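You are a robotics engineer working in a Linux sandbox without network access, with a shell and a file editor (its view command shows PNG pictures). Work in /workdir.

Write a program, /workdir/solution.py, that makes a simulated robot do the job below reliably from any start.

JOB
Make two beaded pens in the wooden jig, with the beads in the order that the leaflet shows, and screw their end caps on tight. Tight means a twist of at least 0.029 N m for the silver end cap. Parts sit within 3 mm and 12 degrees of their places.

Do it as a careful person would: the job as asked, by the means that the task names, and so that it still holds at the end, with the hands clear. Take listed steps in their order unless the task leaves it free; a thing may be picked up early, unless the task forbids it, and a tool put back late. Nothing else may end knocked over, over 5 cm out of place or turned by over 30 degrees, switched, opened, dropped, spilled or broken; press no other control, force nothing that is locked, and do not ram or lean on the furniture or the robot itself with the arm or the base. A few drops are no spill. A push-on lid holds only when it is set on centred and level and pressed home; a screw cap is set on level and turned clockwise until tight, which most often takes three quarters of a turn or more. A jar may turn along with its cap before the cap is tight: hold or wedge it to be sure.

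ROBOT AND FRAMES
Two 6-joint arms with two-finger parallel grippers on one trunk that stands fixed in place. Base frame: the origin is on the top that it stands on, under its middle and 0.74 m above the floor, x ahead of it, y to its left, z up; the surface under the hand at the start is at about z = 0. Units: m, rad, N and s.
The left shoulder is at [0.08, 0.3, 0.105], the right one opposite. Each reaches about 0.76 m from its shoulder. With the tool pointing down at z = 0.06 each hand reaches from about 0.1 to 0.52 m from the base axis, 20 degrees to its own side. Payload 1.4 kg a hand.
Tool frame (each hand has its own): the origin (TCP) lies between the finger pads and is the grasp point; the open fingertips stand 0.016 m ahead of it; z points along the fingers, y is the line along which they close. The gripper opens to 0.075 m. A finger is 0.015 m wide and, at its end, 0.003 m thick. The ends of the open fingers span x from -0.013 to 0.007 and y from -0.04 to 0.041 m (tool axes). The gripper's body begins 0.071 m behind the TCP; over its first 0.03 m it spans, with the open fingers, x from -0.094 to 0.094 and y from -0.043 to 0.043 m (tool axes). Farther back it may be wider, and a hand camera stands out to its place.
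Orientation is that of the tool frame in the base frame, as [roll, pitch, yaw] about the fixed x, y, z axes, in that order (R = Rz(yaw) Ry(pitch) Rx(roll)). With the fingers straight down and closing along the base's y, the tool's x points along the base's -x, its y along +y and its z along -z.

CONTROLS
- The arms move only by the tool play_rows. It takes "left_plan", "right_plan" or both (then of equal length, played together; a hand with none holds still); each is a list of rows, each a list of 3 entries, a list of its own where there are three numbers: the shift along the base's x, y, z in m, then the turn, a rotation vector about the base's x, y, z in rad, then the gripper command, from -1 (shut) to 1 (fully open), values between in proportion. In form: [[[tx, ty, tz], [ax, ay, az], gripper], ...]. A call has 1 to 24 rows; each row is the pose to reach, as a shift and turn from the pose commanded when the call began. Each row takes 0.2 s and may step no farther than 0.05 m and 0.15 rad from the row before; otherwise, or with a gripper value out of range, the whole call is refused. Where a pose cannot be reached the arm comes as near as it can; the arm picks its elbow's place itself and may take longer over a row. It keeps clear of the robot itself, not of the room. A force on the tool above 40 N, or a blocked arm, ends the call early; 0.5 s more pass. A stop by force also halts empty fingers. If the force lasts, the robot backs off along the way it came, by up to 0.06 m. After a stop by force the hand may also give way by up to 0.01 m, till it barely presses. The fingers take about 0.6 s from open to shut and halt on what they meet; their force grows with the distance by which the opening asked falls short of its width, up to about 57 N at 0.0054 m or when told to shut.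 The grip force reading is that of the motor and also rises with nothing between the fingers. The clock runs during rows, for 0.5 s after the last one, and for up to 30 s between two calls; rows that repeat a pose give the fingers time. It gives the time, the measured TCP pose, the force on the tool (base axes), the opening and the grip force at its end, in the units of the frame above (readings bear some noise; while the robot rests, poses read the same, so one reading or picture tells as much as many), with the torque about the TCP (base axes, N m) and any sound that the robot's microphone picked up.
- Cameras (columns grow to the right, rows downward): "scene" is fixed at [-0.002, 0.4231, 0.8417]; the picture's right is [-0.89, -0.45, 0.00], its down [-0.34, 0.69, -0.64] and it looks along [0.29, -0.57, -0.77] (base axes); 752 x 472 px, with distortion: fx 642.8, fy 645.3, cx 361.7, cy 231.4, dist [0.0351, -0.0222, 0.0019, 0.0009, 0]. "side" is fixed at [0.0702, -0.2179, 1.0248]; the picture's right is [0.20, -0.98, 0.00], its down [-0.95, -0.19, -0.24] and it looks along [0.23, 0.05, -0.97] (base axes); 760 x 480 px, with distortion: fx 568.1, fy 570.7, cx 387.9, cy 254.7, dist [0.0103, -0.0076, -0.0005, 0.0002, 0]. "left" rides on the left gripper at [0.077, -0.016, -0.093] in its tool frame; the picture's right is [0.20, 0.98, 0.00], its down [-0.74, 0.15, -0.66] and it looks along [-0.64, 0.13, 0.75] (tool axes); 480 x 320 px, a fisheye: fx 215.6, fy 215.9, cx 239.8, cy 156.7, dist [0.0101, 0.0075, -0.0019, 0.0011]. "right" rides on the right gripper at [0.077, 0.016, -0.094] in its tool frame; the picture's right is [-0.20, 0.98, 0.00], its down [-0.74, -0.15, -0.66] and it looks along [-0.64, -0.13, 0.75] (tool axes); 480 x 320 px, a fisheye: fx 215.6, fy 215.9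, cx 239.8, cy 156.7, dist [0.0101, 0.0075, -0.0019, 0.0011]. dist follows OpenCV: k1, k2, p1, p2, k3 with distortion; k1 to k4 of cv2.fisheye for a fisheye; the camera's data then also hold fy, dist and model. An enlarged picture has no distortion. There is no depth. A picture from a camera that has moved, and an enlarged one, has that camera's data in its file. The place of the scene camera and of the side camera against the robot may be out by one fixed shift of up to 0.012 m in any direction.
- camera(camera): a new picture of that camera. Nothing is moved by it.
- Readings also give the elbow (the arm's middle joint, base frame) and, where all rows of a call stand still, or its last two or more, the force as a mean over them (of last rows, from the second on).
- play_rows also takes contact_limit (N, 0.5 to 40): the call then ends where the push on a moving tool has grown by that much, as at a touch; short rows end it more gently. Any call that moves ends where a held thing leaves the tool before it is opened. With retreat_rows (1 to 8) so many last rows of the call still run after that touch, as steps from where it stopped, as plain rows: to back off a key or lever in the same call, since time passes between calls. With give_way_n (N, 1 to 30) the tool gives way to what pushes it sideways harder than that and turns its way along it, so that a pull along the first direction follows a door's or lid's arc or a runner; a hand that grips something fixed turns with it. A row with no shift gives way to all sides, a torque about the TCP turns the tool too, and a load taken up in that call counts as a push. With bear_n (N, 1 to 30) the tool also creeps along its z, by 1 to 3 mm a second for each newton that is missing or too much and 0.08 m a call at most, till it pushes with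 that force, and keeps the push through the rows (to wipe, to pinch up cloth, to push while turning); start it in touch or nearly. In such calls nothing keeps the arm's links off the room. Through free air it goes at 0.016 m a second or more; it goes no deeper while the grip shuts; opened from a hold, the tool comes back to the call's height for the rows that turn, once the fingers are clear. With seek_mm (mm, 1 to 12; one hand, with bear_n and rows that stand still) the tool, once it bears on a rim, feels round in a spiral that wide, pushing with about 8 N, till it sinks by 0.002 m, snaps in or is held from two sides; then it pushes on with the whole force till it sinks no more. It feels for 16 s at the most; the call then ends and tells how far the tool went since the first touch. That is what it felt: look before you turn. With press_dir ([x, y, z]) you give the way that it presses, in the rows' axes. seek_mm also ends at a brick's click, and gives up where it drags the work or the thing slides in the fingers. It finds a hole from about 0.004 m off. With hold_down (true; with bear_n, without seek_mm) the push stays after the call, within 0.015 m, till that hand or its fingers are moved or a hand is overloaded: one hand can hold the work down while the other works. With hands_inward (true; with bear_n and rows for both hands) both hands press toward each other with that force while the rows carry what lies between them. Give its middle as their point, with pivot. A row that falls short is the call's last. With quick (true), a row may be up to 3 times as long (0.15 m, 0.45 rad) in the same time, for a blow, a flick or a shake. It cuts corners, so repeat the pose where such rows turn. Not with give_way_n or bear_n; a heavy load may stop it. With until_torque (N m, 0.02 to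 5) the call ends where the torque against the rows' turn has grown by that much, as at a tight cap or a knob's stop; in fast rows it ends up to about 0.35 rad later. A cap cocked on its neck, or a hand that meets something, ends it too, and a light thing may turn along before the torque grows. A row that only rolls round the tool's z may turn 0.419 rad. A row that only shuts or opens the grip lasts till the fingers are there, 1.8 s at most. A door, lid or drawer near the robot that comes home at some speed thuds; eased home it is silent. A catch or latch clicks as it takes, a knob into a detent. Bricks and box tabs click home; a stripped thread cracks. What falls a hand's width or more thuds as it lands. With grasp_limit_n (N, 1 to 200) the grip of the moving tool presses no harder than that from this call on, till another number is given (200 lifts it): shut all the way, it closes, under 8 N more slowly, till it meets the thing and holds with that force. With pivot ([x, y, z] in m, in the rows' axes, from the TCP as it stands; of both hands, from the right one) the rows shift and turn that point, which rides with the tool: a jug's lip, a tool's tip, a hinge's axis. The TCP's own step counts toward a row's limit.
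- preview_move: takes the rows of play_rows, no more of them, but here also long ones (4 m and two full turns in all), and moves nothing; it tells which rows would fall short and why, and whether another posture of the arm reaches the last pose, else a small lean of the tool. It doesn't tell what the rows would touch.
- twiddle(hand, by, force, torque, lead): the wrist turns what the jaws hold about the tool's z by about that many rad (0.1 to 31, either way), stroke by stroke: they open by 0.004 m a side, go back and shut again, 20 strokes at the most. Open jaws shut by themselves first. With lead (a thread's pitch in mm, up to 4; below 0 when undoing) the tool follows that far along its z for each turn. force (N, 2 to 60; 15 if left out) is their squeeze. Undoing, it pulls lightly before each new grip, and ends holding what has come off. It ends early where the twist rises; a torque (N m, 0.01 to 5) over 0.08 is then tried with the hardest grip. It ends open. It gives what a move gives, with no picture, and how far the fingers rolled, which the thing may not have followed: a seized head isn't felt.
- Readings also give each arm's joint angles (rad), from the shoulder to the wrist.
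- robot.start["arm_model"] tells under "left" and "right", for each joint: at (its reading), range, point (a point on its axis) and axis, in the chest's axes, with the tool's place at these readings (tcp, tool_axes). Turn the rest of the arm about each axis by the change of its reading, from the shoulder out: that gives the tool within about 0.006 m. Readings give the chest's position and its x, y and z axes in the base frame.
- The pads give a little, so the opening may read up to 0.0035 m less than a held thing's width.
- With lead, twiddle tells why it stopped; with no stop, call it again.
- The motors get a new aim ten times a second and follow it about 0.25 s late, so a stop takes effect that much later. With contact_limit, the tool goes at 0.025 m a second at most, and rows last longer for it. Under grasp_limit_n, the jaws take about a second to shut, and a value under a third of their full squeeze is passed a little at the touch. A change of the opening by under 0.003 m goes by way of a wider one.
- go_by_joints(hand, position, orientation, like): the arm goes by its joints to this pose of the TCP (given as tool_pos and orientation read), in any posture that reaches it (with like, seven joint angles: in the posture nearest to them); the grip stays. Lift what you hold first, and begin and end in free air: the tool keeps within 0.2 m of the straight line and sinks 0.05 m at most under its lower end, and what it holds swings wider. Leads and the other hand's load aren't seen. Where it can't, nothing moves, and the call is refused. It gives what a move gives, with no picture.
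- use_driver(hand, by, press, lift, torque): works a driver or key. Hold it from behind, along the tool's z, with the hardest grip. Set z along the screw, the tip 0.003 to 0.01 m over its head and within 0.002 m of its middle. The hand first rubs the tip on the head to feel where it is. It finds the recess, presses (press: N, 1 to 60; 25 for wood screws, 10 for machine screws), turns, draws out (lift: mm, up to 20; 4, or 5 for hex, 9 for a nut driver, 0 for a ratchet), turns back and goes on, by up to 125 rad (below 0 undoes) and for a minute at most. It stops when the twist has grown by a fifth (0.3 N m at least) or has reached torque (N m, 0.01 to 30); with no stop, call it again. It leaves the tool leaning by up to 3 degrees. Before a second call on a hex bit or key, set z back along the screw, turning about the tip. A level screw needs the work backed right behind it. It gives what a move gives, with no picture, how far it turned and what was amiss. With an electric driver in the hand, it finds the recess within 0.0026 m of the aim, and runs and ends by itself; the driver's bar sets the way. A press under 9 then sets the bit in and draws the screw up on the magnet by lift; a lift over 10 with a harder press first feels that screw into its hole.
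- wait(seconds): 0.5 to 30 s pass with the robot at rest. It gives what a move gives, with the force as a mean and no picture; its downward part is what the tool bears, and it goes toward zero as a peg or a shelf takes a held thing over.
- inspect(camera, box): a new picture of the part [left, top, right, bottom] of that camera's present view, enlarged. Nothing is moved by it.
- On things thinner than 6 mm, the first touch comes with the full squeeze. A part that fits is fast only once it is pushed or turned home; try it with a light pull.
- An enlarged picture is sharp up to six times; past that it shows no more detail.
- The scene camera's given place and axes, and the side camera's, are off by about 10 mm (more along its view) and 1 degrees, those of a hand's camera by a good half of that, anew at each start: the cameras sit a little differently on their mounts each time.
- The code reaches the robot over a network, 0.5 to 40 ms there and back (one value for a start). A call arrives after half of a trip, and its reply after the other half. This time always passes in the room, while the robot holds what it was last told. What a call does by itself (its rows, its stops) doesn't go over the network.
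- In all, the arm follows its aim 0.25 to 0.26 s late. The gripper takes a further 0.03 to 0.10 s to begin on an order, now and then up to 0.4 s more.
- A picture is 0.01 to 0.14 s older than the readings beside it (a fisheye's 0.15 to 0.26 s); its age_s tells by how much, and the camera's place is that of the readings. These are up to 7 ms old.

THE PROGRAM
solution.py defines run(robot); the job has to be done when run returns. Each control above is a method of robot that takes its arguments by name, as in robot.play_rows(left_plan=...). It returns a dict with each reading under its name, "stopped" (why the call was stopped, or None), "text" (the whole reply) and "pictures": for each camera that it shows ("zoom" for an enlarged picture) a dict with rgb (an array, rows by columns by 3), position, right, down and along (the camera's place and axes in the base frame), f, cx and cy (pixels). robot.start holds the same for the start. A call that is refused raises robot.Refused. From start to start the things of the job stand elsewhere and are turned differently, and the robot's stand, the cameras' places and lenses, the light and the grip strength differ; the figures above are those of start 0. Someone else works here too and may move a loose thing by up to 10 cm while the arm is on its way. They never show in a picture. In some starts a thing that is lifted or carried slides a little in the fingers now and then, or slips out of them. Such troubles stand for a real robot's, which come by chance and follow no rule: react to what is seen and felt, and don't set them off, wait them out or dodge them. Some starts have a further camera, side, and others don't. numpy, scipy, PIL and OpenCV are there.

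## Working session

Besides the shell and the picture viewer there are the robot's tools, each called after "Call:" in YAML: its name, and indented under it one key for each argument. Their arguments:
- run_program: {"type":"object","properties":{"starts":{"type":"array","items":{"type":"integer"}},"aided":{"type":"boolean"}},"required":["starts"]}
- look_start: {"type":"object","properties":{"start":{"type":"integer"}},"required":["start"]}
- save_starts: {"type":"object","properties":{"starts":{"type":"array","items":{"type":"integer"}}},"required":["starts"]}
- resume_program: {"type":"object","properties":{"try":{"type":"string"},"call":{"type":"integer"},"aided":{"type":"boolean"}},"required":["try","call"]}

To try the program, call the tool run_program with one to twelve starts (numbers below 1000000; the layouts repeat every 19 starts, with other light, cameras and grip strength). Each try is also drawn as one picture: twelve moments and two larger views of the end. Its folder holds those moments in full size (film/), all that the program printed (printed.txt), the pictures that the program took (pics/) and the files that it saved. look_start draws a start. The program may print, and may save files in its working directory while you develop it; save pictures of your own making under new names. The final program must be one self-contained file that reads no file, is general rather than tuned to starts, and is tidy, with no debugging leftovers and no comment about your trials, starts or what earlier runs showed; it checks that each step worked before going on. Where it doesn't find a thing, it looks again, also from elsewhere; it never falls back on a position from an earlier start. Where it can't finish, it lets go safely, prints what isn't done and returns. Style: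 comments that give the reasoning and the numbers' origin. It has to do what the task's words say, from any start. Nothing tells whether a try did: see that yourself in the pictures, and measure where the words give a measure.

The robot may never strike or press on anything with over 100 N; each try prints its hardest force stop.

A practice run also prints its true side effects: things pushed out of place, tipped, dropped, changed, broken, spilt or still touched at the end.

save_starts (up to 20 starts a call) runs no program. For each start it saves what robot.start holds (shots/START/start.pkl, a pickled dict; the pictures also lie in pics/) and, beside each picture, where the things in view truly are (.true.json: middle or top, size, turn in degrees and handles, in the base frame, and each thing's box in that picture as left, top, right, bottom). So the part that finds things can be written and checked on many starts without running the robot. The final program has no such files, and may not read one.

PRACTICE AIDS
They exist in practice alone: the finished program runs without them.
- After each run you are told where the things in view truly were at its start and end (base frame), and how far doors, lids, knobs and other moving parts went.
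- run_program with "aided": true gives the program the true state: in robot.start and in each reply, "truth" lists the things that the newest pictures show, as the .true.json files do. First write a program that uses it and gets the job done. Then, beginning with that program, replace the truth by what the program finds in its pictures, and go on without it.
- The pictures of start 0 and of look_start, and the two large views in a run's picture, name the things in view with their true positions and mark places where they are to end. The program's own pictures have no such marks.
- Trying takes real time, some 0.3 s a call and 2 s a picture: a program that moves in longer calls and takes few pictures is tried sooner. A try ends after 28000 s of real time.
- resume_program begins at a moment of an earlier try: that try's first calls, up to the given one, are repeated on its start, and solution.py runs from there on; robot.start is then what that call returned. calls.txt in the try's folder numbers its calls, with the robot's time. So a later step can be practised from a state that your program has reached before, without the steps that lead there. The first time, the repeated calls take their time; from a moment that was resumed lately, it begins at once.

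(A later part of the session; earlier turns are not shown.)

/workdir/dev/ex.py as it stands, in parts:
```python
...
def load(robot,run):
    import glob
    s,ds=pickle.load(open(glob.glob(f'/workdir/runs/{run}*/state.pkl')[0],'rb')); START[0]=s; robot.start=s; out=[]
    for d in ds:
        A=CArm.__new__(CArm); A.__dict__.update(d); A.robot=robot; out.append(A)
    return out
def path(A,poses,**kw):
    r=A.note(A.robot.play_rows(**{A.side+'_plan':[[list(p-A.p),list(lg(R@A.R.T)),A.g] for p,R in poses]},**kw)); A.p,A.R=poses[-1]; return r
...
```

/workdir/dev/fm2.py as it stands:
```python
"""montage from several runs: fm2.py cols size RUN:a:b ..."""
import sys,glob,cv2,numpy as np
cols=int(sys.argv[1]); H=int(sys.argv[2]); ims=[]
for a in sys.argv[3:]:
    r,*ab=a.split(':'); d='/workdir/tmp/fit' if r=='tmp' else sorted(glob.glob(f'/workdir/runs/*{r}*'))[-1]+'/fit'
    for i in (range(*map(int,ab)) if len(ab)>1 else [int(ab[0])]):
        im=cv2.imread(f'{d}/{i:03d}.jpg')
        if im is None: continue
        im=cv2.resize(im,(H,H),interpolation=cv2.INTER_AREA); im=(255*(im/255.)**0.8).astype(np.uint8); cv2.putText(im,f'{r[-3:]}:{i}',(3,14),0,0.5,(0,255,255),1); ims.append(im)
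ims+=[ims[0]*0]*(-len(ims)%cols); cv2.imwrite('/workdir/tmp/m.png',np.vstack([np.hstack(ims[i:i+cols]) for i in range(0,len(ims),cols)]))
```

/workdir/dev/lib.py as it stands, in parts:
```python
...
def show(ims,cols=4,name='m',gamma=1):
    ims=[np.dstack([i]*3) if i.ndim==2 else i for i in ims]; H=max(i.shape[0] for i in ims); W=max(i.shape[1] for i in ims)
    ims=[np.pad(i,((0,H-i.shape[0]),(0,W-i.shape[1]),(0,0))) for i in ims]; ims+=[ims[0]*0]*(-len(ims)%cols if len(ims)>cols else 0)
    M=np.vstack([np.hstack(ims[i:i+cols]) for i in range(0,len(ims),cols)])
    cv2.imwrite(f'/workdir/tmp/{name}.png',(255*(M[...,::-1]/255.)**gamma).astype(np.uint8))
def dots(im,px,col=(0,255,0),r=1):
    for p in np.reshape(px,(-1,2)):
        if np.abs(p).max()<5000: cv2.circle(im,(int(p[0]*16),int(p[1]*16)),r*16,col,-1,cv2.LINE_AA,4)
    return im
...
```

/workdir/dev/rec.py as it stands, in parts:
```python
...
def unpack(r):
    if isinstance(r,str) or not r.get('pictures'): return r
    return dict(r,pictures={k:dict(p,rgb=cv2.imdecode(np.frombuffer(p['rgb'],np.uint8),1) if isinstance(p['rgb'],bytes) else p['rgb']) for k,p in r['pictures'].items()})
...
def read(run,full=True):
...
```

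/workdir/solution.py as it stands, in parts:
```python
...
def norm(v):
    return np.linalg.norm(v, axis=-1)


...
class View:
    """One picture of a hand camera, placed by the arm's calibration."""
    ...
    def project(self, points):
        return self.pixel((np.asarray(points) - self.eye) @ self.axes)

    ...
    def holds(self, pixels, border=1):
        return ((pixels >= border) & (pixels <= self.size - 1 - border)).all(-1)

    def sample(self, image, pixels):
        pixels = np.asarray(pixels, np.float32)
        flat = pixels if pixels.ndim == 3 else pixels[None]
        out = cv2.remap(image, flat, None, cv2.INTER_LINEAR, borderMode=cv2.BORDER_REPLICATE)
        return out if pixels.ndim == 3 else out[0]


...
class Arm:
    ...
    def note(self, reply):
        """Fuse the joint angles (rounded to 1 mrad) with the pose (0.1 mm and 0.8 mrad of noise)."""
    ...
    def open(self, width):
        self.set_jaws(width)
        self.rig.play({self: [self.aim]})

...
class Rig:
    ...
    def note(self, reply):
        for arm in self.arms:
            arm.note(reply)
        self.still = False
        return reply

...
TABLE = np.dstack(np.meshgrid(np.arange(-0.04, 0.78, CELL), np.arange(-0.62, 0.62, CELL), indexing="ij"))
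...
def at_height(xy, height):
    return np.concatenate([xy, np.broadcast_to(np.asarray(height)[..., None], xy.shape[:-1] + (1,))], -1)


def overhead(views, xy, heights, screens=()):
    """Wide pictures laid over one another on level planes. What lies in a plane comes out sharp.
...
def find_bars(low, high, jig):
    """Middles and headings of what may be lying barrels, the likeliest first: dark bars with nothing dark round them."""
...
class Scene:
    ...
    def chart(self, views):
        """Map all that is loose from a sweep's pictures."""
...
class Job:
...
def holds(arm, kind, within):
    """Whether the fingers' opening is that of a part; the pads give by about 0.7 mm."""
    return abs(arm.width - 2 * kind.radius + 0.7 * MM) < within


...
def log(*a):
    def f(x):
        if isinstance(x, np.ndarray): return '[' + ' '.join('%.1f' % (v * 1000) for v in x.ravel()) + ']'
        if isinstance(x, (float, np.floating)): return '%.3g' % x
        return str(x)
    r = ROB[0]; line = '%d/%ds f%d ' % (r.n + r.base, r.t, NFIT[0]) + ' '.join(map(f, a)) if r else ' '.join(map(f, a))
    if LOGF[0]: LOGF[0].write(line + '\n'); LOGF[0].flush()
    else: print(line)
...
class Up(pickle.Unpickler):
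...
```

```bash
cd /workdir; for s in 190 193; do echo == $s; grep -v "move\|may \|lying\|STEP" runs/057_start$s/log.txt | sed 's/chart.*end[-0-9,]* /chart /' | cut -c1-130 | head -64; done
```

```text
== 190
63/48s f6 chart [422.0 18.0 5.0] [418.0 90.0 5.0]
67/63s f7 blank right 0.827 0.834 [-1.6 -1.8 -0.0]
69/66s f7 width 0.0102
70/69s f7 posts right 3.15 0.00653 [1.7 1.9 2.1]
78/76s f9 pen 0.93 0.692 [-0.7 1.3 28.3] [0.4 4.1 -1.1] [2.4 -19.0 2.7]
82/79s f11 pen 0.957 0.6 [-2.6 -1.1 14.6] [0.0 0.3 -0.0] [-0.2 -6.4 1.0]
87/84s f11 DROPPED blank [324.6 -51.4 28.8]
95/92s f13 pen 0.964 0.6 [0.6 -0.4 -8.0] [0.1 0.7 -1.6] [-0.7 -0.1 -0.0]
104/100s f15 seated 0.911 [-0.0 -0.6 0.5]
108/106s f16 blank right 0.82 0.807 [-5.4 -0.2 -1.4]
111/110s f16 width 0.01
112/113s f16 posts right 3.11 7.33e-05 [1.8 2.0 2.1]
118/119s f16 DROPPED blank [325.3 -132.3 58.5]
122/123s f18 pen 0.791 0.502 [0.3 5.7 22.8] [0.3 6.8 -7.0] [10.3 92.8 -18.9]
126/126s f20 pen 0.848 0.534 [0.1 2.7 20.7] [-0.1 -0.7 -0.2] [-3.0 -14.4 1.9]
135/133s f22 pen 0.825 0.515 [0.2 4.2 20.3] [-1.5 -1.1 0.9] [30.0 35.6 -5.4]
144/141s f24 pen 0.827 0.547 [-0.1 3.4 18.9] [-0.4 -1.8 -0.7] [7.7 24.5 -3.5]
153/148s f26 pen 0.798 0.518 [-0.3 3.1 16.7] [0.3 -1.2 -1.6] [-4.0 18.2 -2.6]
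162/156s f28 pen 0.848 0.538 [-0.4 2.7 15.9] [0.6 0.4 -0.6] [-10.9 -3.7 0.4]
168/163s f28 TROUBLE the blank does not go into the jig 
168/163s f28 posts right 3.16 9.35e-05 [2.2 2.4 2.7]
178/176s f30 pen 0.839 0.423 [-4.6 -0.6 32.2] [-4.3 -3.1 -1.2] [42.4 52.2 -11.0]
182/179s f32 pen 0.792 0.423 [-2.2 -0.1 33.3] [-7.9 -4.9 2.8] [132.1 86.5 -29.4]
185/184s f32 ASTRAY None [3.4 3.9 31.7 71.4 2.8 -0.7]
192/190s f34 pen 0.196 0.243 [5.6 1.4 20.1] [3.6 -0.3 0.9] [-221.9 -72.1 5.2]
193/192s f34 TROUBLE the blank and its hole are not seen well enough 
193/192s f34 posts right 3.49 0.199 [2.5 2.6 2.9]
201/199s f36 pen 0.148 0.261 [-13.1 -7.1 35.2] [-10.6 -6.5 9.5] [174.8 105.2 -56.2]
202/200s f36 TROUBLE the blank and its hole are not seen well enough 
202/200s f36 posts right 3.58 0.756 [2.0 2.1 2.2]
210/211s f38 pen 0.284 0.261 [-1.5 3.2 29.4] [-1.6 4.6 3.0] [-33.0 135.5 -31.3]
211/213s f38 TROUBLE the blank and its hole are not seen well enough 
211/213s f38 lay [318.0 -380.0 0.0] 5.86 [502.8 -864.4 0.0]
229/235s f41 lies [308.8 -363.2 4.7] [501.7 -865.0 5.0] 2.3 0.764
231/235s f41 lift right 4.18 -0.42 True
236/242s f41 down [-0.9 0.6 3.9]
237/243s f41 width 0.0117
238/245s f41 posts right 3.29 0.346 [2.6 2.7 2.7]
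249/263s f43 pen 0.831 0.719 [-3.9 0.6 20.8] [-0.7 -1.5 -4.7] [4.8 7.5 -0.1]
253/266s f45 pen 0.829 0.664 [-3.5 0.9 15.2] [0.2 0.2 -0.1] [2.6 1.3 0.2]
262/273s f47 pen 0.819 0.68 [-2.3 -2.0 17.8] [-1.3 -1.8 0.2] [21.0 34.9 -0.6]
271/281s f49 pen 0.812 0.52 [-2.1 -3.9 19.2] [-2.4 -4.1 0.7] [36.3 69.3 -3.2]
280/289s f51 pen 0.858 0.57 [-2.1 -1.5 18.5] [-1.7 -3.0 0.5] [32.0 57.8 -1.9]
289/296s f53 pen 0.859 0.626 [-2.2 -1.6 18.2] [-1.1 -2.1 0.1] [25.2 43.7 -1.0]
295/304s f53 TROUBLE the blank does not go into the jig 
295/304s f53 TROUBLE no posture serves both hands at the jig 
295/304s f53 TROUBLE no posture serves both hands at the jig 
295/304s f53 TROUBLE no posture serves both hands at the jig 
295/304s f53 lay [318.0 -380.0 0.0] 3.79 [940.3 -340.3 0.0]
313/328s f56 lies [313.4 -376.2 13.1] [932.6 -360.5 -17.3] 2.1 0.291
315/328s f56 lift right 14 0.6 False
320/334s f56 down [-0.6 -0.3 0.6]
321/335s f56 width 0.0114
322/337s f56 lay [394.5 -403.6 0.0] 3.87 [939.7 -342.0 0.0]
339/356s f59 lies [392.3 -400.6 10.2] [943.0 -332.9 3.2] 2.13 0.236
341/356s f59 lift right 14.3 0.66 False
345/362s f59 down [-0.3 -0.1 2.5]
346/363s f59 width 0.0114
347/365s f59 lay [394.5 -403.6 0.0] 3.2 [939.7 -342.0 -2.8]
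364/383s f62 TROUBLE the blank is not where it was seen 
448/453s f62 chart [501.5 -497.3 5.5]
462/484s f65 lies [449.8 -479.1 -13.8] [-939.4 342.8 -0.1] 0.625 2.29
464/484s f65 lift right 14.3 0.66 False
468/493s f65 down [0.4 -0.2 3.1]
== 193
63/49s f6 chart [502.0 168.0 5.0] [518.0 238.0 5.0]
67/63s f7 blank left 0.845 0.852 [3.4 3.4 -0.2]
70/68s f7 width 0.0102
71/70s f7 posts left 3.92 0.0249 [1.2 1.3 1.6]
74/76s f7 DROPPED blank [407.2 -29.4 67.0]
75/79s f7 slip [410.8 -43.0 134.5]
76/80s f7 TROUBLE the load has slipped out of the fingers 
160/149s f7 chart [516.0 238.0 5.0] [485.3 -79.7 5.5]
176/188s f10 lies [461.3 -31.0 6.2] [-486.2 873.8 -7.2] 0.789 2
178/188s f10 lift left 14.4 0.36 False
183/195s f10 down [0.1 -0.3 3.7]
184/196s f10 width 0.0116
185/198s f10 lay [245.3 -103.7 0.0] 4.59 [766.0 642.8 -0.0]
210/239s f13 lies [241.8 -106.6 11.1] [744.8 667.0 17.0] 2.38 0.385
212/239s f13 lift right 14.2 0.66 False
216/245s f13 down [-1.2 -0.7 1.9]
217/246s f13 width 0.0115
218/248s f13 lay [245.3 -103.7 0.0] 3.65 [766.0 642.8 0.0]
240/282s f16 lies [250.3 -100.4 8.2] [757.5 652.5 20.5] 2.22 0.47
242/282s f16 lift right 14.1 0.66 False
246/287s f16 down [-1.2 -0.4 1.7]
247/289s f16 width 0.0112
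248/291s f16 lay [245.3 -103.7 0.0] 3.68 [766.0 642.8 -0.0]
270/325s f19 lies [244.3 -104.3 5.0] [760.5 648.8 26.8] 2.25 0.328
272/325s f19 lift right 14.1 0.66 False
279/333s f19 down [-0.4 -0.7 1.4]
280/334s f19 width 0.0113
281/336s f19 lay [245.3 -103.7 0.0] 3.74 [766.0 642.8 0.0]
303/369s f22 lies [247.4 -101.6 9.3] [762.5 646.4 27.9] 2.15 0.323
305/369s f22 lift right 14.1 0.66 False
309/375s f22 down [-0.2 -0.3 1.5]
310/376s f22 width 0.0114
311/378s f22 lay [245.3 -103.7 0.0] 3.7 [766.0 642.8 0.0]
333/413s f25 lies [249.0 -103.0 3.8] [768.2 640.2 -5.6] 2.3 0.405
335/413s f25 lift right 14.3 0.66 False
339/418s f25 down [-0.9 0.0 2.7]
340/420s f25 width 0.0115
341/422s f25 lay [245.3 -103.7 0.0] 1.55 [765.9 642.7 -19.3]
363/455s f28 lies [247.1 -102.0 8.8] [766.6 641.5 27.8] 2.23 0.349
365/455s f28 lift right 14.1 0.66 False
370/462s f28 down [-0.3 0.1 1.7]
371/463s f28 width 0.0113
373/466s f28 DROPPED blank [206.6 -134.3 65.0]
374/468s f28 slip [253.7 -94.2 80.3]
375/469s f28 TROUBLE the load has slipped out of the fingers 
459/538s f28 chart [516.0 238.0 5.0] [207.3 -136.5 5.5]
477/569s f31 lies [248.1 -100.5 -0.7] [757.4 652.6 19.5] 2.62 0.456
479/569s f31 lift right 14.1 0.66 False
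483/575s f31 down [-0.9 -0.3 1.9]
484/576s f31 width 0.0116
485/578s f31 lay [245.3 -103.7 0.0] 3.68 [766.0 642.8 -0.0]
507/611s f34 lies [241.0 -108.2 9.5] [759.7 650.2 12.3] 2.15 0.416
509/611s f34 lift right 14.2 0.66 False
514/618s f34 down [-0.5 -0.4 2.3]
515/619s f34 width 0.0114
516/621s f34 lay [245.3 -103.7 0.0] 3.64 [766.0 642.8 -0.0]
538/655s f37 lies [244.8 -105.1 8.7] [759.2 649.9 34.7] 2.17 0.303
540/655s f37 lift right 14.1 0.66 False
544/661s f37 down [-1.0 -0.5 1.2]
545/662s f37 width 0.0113
546/664s f37 lay [245.3 -103.7 0.0] 3.79 [766.0 642.8 -0.0]
568/698s f40 lies [250.6 -100.8 7.5] [768.8 639.4 8.0] 2.23 0.356
570/698s f40 lift right 14.2 0.66 False
574/704s f40 down [-0.9 -0.5 2.5]
```

```bash
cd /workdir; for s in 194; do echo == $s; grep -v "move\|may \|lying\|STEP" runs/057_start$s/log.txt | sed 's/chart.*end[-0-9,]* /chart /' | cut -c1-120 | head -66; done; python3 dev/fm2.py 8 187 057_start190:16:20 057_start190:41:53
```

```text
== 194
63/50s f6 chart [510.0 84.0 5.0] [490.0 152.0 5.0]
67/65s f7 blank left 0.876 0.842 [5.4 2.4 -1.6]
70/70s f7 width 0.0101
71/72s f7 posts left 4.77 0.0559 [1.2 1.4 1.7]
79/84s f9 pen 0.954 0.894 [-2.5 6.0 31.1] [0.2 6.3 2.6] [4.7 -18.0 -3.0]
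81/87s f9 DROPPED blank [324.0 -126.4 46.5]
82/90s f9 slip [322.8 -139.6 111.8]
88/94s f11 seated 0.151 [-3.9 11.9 2.2]
88/94s f11 TROUBLE the blank did not stay in the jig 
172/167s f11 chart [510.0 86.0 5.0] [320.9 -252.8 5.5]
185/197s f14 lies [350.4 -177.1 -9.2] [-12.5 942.9 332.8] 1.03 1
187/197s f14 lift right 18.5 0.66 False
194/207s f14 ASTRAY None [31.2 75.0 43.4 -72.1 44.8 -25.2]
195/207s f14 down [0.9 -0.5 26.6]
196/209s f14 width 0
198/212s f14 TROUBLE the fingers missed the blank 
282/283s f14 chart [510.0 86.0 5.0] [203.6 239.7 5.5]
294/304s f17 lies [198.0 273.5 -4.4] [9.9 998.6 51.8] 0.557 0.868
296/304s f17 lift left 3.03 -0.54 True
300/313s f17 down [-0.5 0.3 1.0]
301/314s f17 width 0
303/317s f17 TROUBLE the fingers missed the blank 
387/389s f17 chart [510.0 86.0 5.0] [203.6 239.7 5.5]
411/422s f20 TROUBLE the blank is not where it was seen 
495/494s f20 chart [510.0 86.0 5.0] [203.6 237.7 5.5]
519/524s f23 lies [193.5 285.4 2.7] [-39.5 972.7 228.9] 0.551 0.686
521/524s f23 lift left 4.26 -0.66 True
525/533s f23 down [-0.6 0.4 -1.9]
526/534s f23 width 0.0005
528/537s f23 TROUBLE the fingers missed the blank 
612/610s f23 chart [508.0 86.0 5.0]
616/621s f24 blank left 0.876 0.864 [3.4 1.4 -1.8]
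620/626s f24 width 0.0101
621/628s f24 posts left 5.11 0.0555 [1.2 1.3 1.7]
624/635s f24 DROPPED blank [324.1 -127.9 71.9]
625/637s f24 slip [323.6 -137.8 141.8]
626/638s f24 TROUBLE the load has slipped out of the fingers 
710/711s f24 chart [455.7 -255.7 5.5] [301.3 -245.5 5.5]
723/737s f27 lies [281.2 -196.9 8.5] [-288.4 945.9 -148.4] 0.729 2.37
725/737s f27 lift right 0.267 -0.48 True
732/745s f27 down [-0.6 2.9 3.9]
733/747s f27 width 0.0118
734/749s f27 posts right 2.79 0.0156 [2.3 2.4 2.4]
743/763s f29 pen 0.92 0.697 [-4.1 -5.4 13.3] [-1.2 -4.1 -6.8] [-11.0 -15.8 -0.1]
747/765s f31 pen 0.95 0.675 [-0.4 -2.4 10.0] [0.0 0.2 0.4] [5.8 5.8 0.2]
760/779s f33 pen 0.932 0.713 [-4.2 -5.0 13.9] [-2.3 -4.0 0.3] [34.9 63.9 -3.6]
773/793s f35 pen 0.855 0.63 [-5.5 -6.3 13.9] [-3.4 -5.8 0.1] [53.4 90.9 -5.8]
786/806s f37 pen 0.762 0.781 [-5.6 -7.4 15.3] [-3.9 -6.9 -0.4] [60.5 110.2 -8.8]
799/820s f39 pen 0.882 0.805 [-3.7 -6.3 16.4] [-2.8 -5.4 1.4] [51.7 87.2 -5.4]
809/834s f39 TROUBLE the blank does not go into the jig 
809/834s f39 posts right 3.13 0.794 [2.7 2.8 2.8]
815/838s f41 pen 0.891 0.795 [-6.5 -8.0 23.8] [-3.9 -6.8 0.9] [59.5 119.4 -12.1]
819/841s f43 pen 0.82 0.526 [-2.5 -0.8 11.6] [-0.0 0.3 0.3] [11.2 -6.6 1.9]
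832/855s f45 pen 0.856 0.786 [-4.8 -5.8 16.0] [-3.1 -5.5 0.4] [40.1 97.2 -7.8]
841/863s f47 pen 0.859 0.383 [-3.2 3.3 16.1] [-0.2 0.4 0.7] [11.8 -10.9 2.2]
850/871s f49 pen 0.857 0.231 [-2.4 3.9 17.2] [0.1 0.3 -0.1] [2.0 1.3 0.2]
851/873s f49 TROUBLE the blank and its hole are not seen well enough 
851/873s f49 TROUBLE no posture serves both hands at the jig 
851/873s f49 TROUBLE no posture serves both hands at the jig 
851/873s f49 lay [394.3 -403.3 0.0] 4.52 [939.2 -343.2 0.0]
869/902s f52 lies [393.4 -398.4 10.1] [939.8 -341.8 -5.6] 2.22 0.45
871/902s f52 lift right 14.3 0.6 False
877/910s f52 down [-0.1 0.9 2.1]
878/912s f52 width 0.0114
879/914s f52 lay [394.3 -403.3 0.0] 3.61 [939.7 -342.0 -0.0]
896/936s f55 lies [394.7 -402.5 10.5] [943.5 -331.0 17.2] 2.22 0.349
```

View /workdir/tmp/m.png

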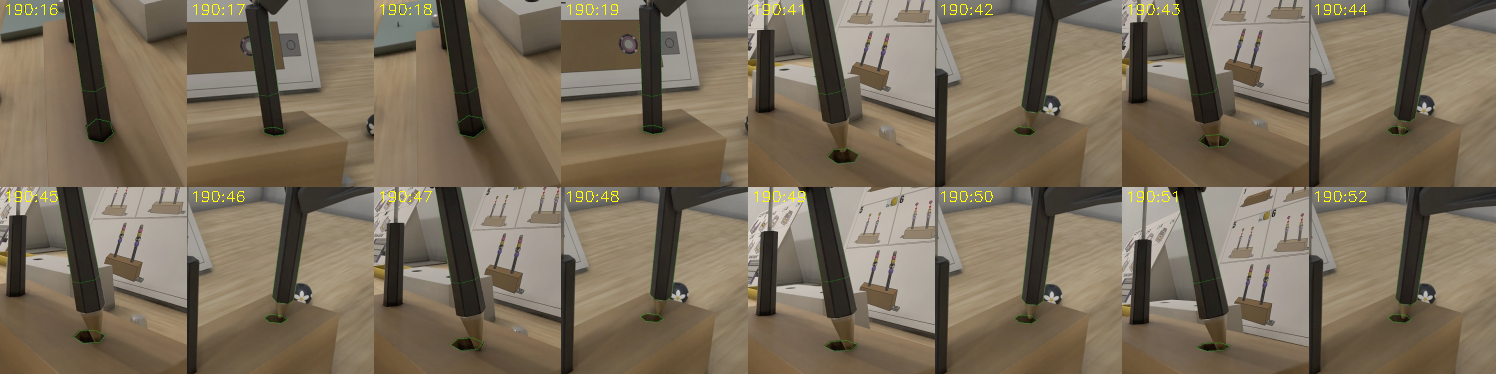

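```bash
cd /workdir; cat > dev/sv.py <<'E'
"""views of the survey_again that begins at checkpoint n"""
import sys,glob,pickle,warnings; sys.path[:0]=['/workdir/dev','/workdir']; warnings.simplefilter('ignore')
import solution as S, numpy as np, cv2
from rec import *
from lib import show,label,dots
_c={}
def after(run,n,kinds=('camera',)):
    cks=sorted(int(f[-8:-4]) for f in glob.glob(f'/workdir/runs/{run}/ck*.pkl')); end=min([c for c in cks if c>n]+[10**9])
    base=int(open(f'/workdir/runs/{run}/log.txt').readline().split('/')[0])
    if run not in _c: _c.clear(); _c[run]=read(run,False)[1:]
    job=S.Up(open(f'/workdir/runs/{run}/ck{n:04d}.pkl','rb')).load(); V=[]
    for nm,k,r in _c[run][n-base:end-base]:
        if isinstance(r,str): continue
        if nm in('camera','inspect'):
            if nm in kinds: a=job.rig.arms[k['camera']=='right']; V.append(S.View(a,unpack(r)['pictures'][a.side if nm=='camera' else 'zoom']))
        elif 'left_tool_pos' in r:
            for a in job.rig.arms: a.note(r)
    return job,V
def surveys(run): return [int(l.split('/')[0]) for l in open(f'/workdir/runs/{run}/log.txt') if 'STEP survey_again' in l]
def rgbmap(V,z,xy=S.TABLE):
    P=S.at_height(xy,z); t=np.zeros(xy.shape[:2]+(4,))
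    for v in V:
        px=v.project(P); w=v.holds(px)*v.sample(v.arm.clear,px)/S.norm(P-v.eye)**3; t+=np.dstack([v.sample(v.rgb,px),np.ones(w.shape)])*w[...,None]
    im=t[...,:3]/(t[...,3:]+1e-6); return np.clip(im*200/np.percentile(im,90),0,255).astype(np.uint8)
def cell(p): return ((np.asarray(p)[...,:2]-S.TABLE[0,0])/S.CELL)[...,::-1]
E
python3 - <<'E'
import sys; sys.path.insert(0,'dev')
from sv import *
run='057_start194'; ims=[]
for n in surveys(run)[:2]:
    job,V=after(run,n); sc=job.scene; sc.chart(V)
    im=rgbmap(V,0.007); lo,hi=S.overhead(V,S.TABLE,[0.007,0.017])
    for b in S.find_bars(lo,hi,np.mean(sc.holes,0))[:3]: dots(im,cell(b),(255,0,0),2); print(n,np.round(b,3))
    ims+=[im[::-1,::-1],(lo['dark']*255).astype(np.uint8)[::-1,::-1]]
show(ims,2)
E
```

```text
chart pur403,-132 pur253,-81 dai228,132 dai460,-162 yel243,-184 yel376,-41 pin424,-89 pin216,66 end414,-216 end550,104 [510.0 86.0 5.0] [320.9 -252.8 5.5]
88 [0.21 0.29 1.48]
chart pur402,-132 pur254,-81 dai228,130 dai460,-160 yel244,-184 yel377,-41 pin424,-89 pin216,67 end414,-216 end322,154 [510.0 86.0 5.0] [203.6 239.7 5.5]
198 [0.21 0.29 1.48]
```

View /workdir/tmp/m.png

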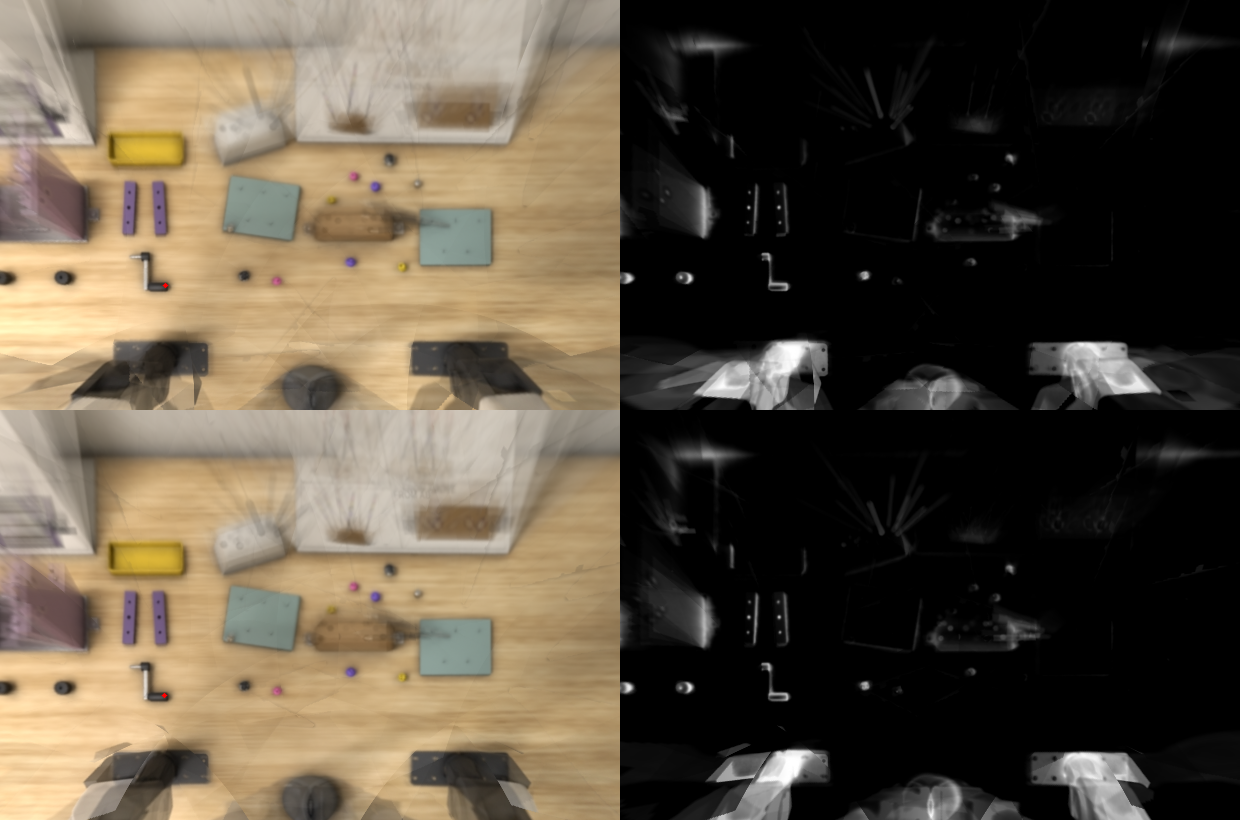

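```bash
cd /workdir && ls && wc -l src/*.py && cat dev/mk.sh
```

```text
__pycache__
dev
pics
runs
shots
solution.py
src
start0
tmp
   162 src/a_geom.py
   351 src/b_arm.py
   201 src/c_shape.py
   170 src/d_calib.py
   171 src/e_scene.py
   121 src/f_space.py
   230 src/g_things.py
   158 src/h_survey.py
   176 src/h_y_fit.py
   619 src/i_job.py
  2359 total
#!/bin/bash
# dev build: mk.sh [checkpoint] [extra file]
cd /workdir; (cat src/*.py dev/tail.txt; echo "CK='$1'"; [ -n "$2" ] && cat $2) > solution.py; python3 -m py_compile solution.py
```

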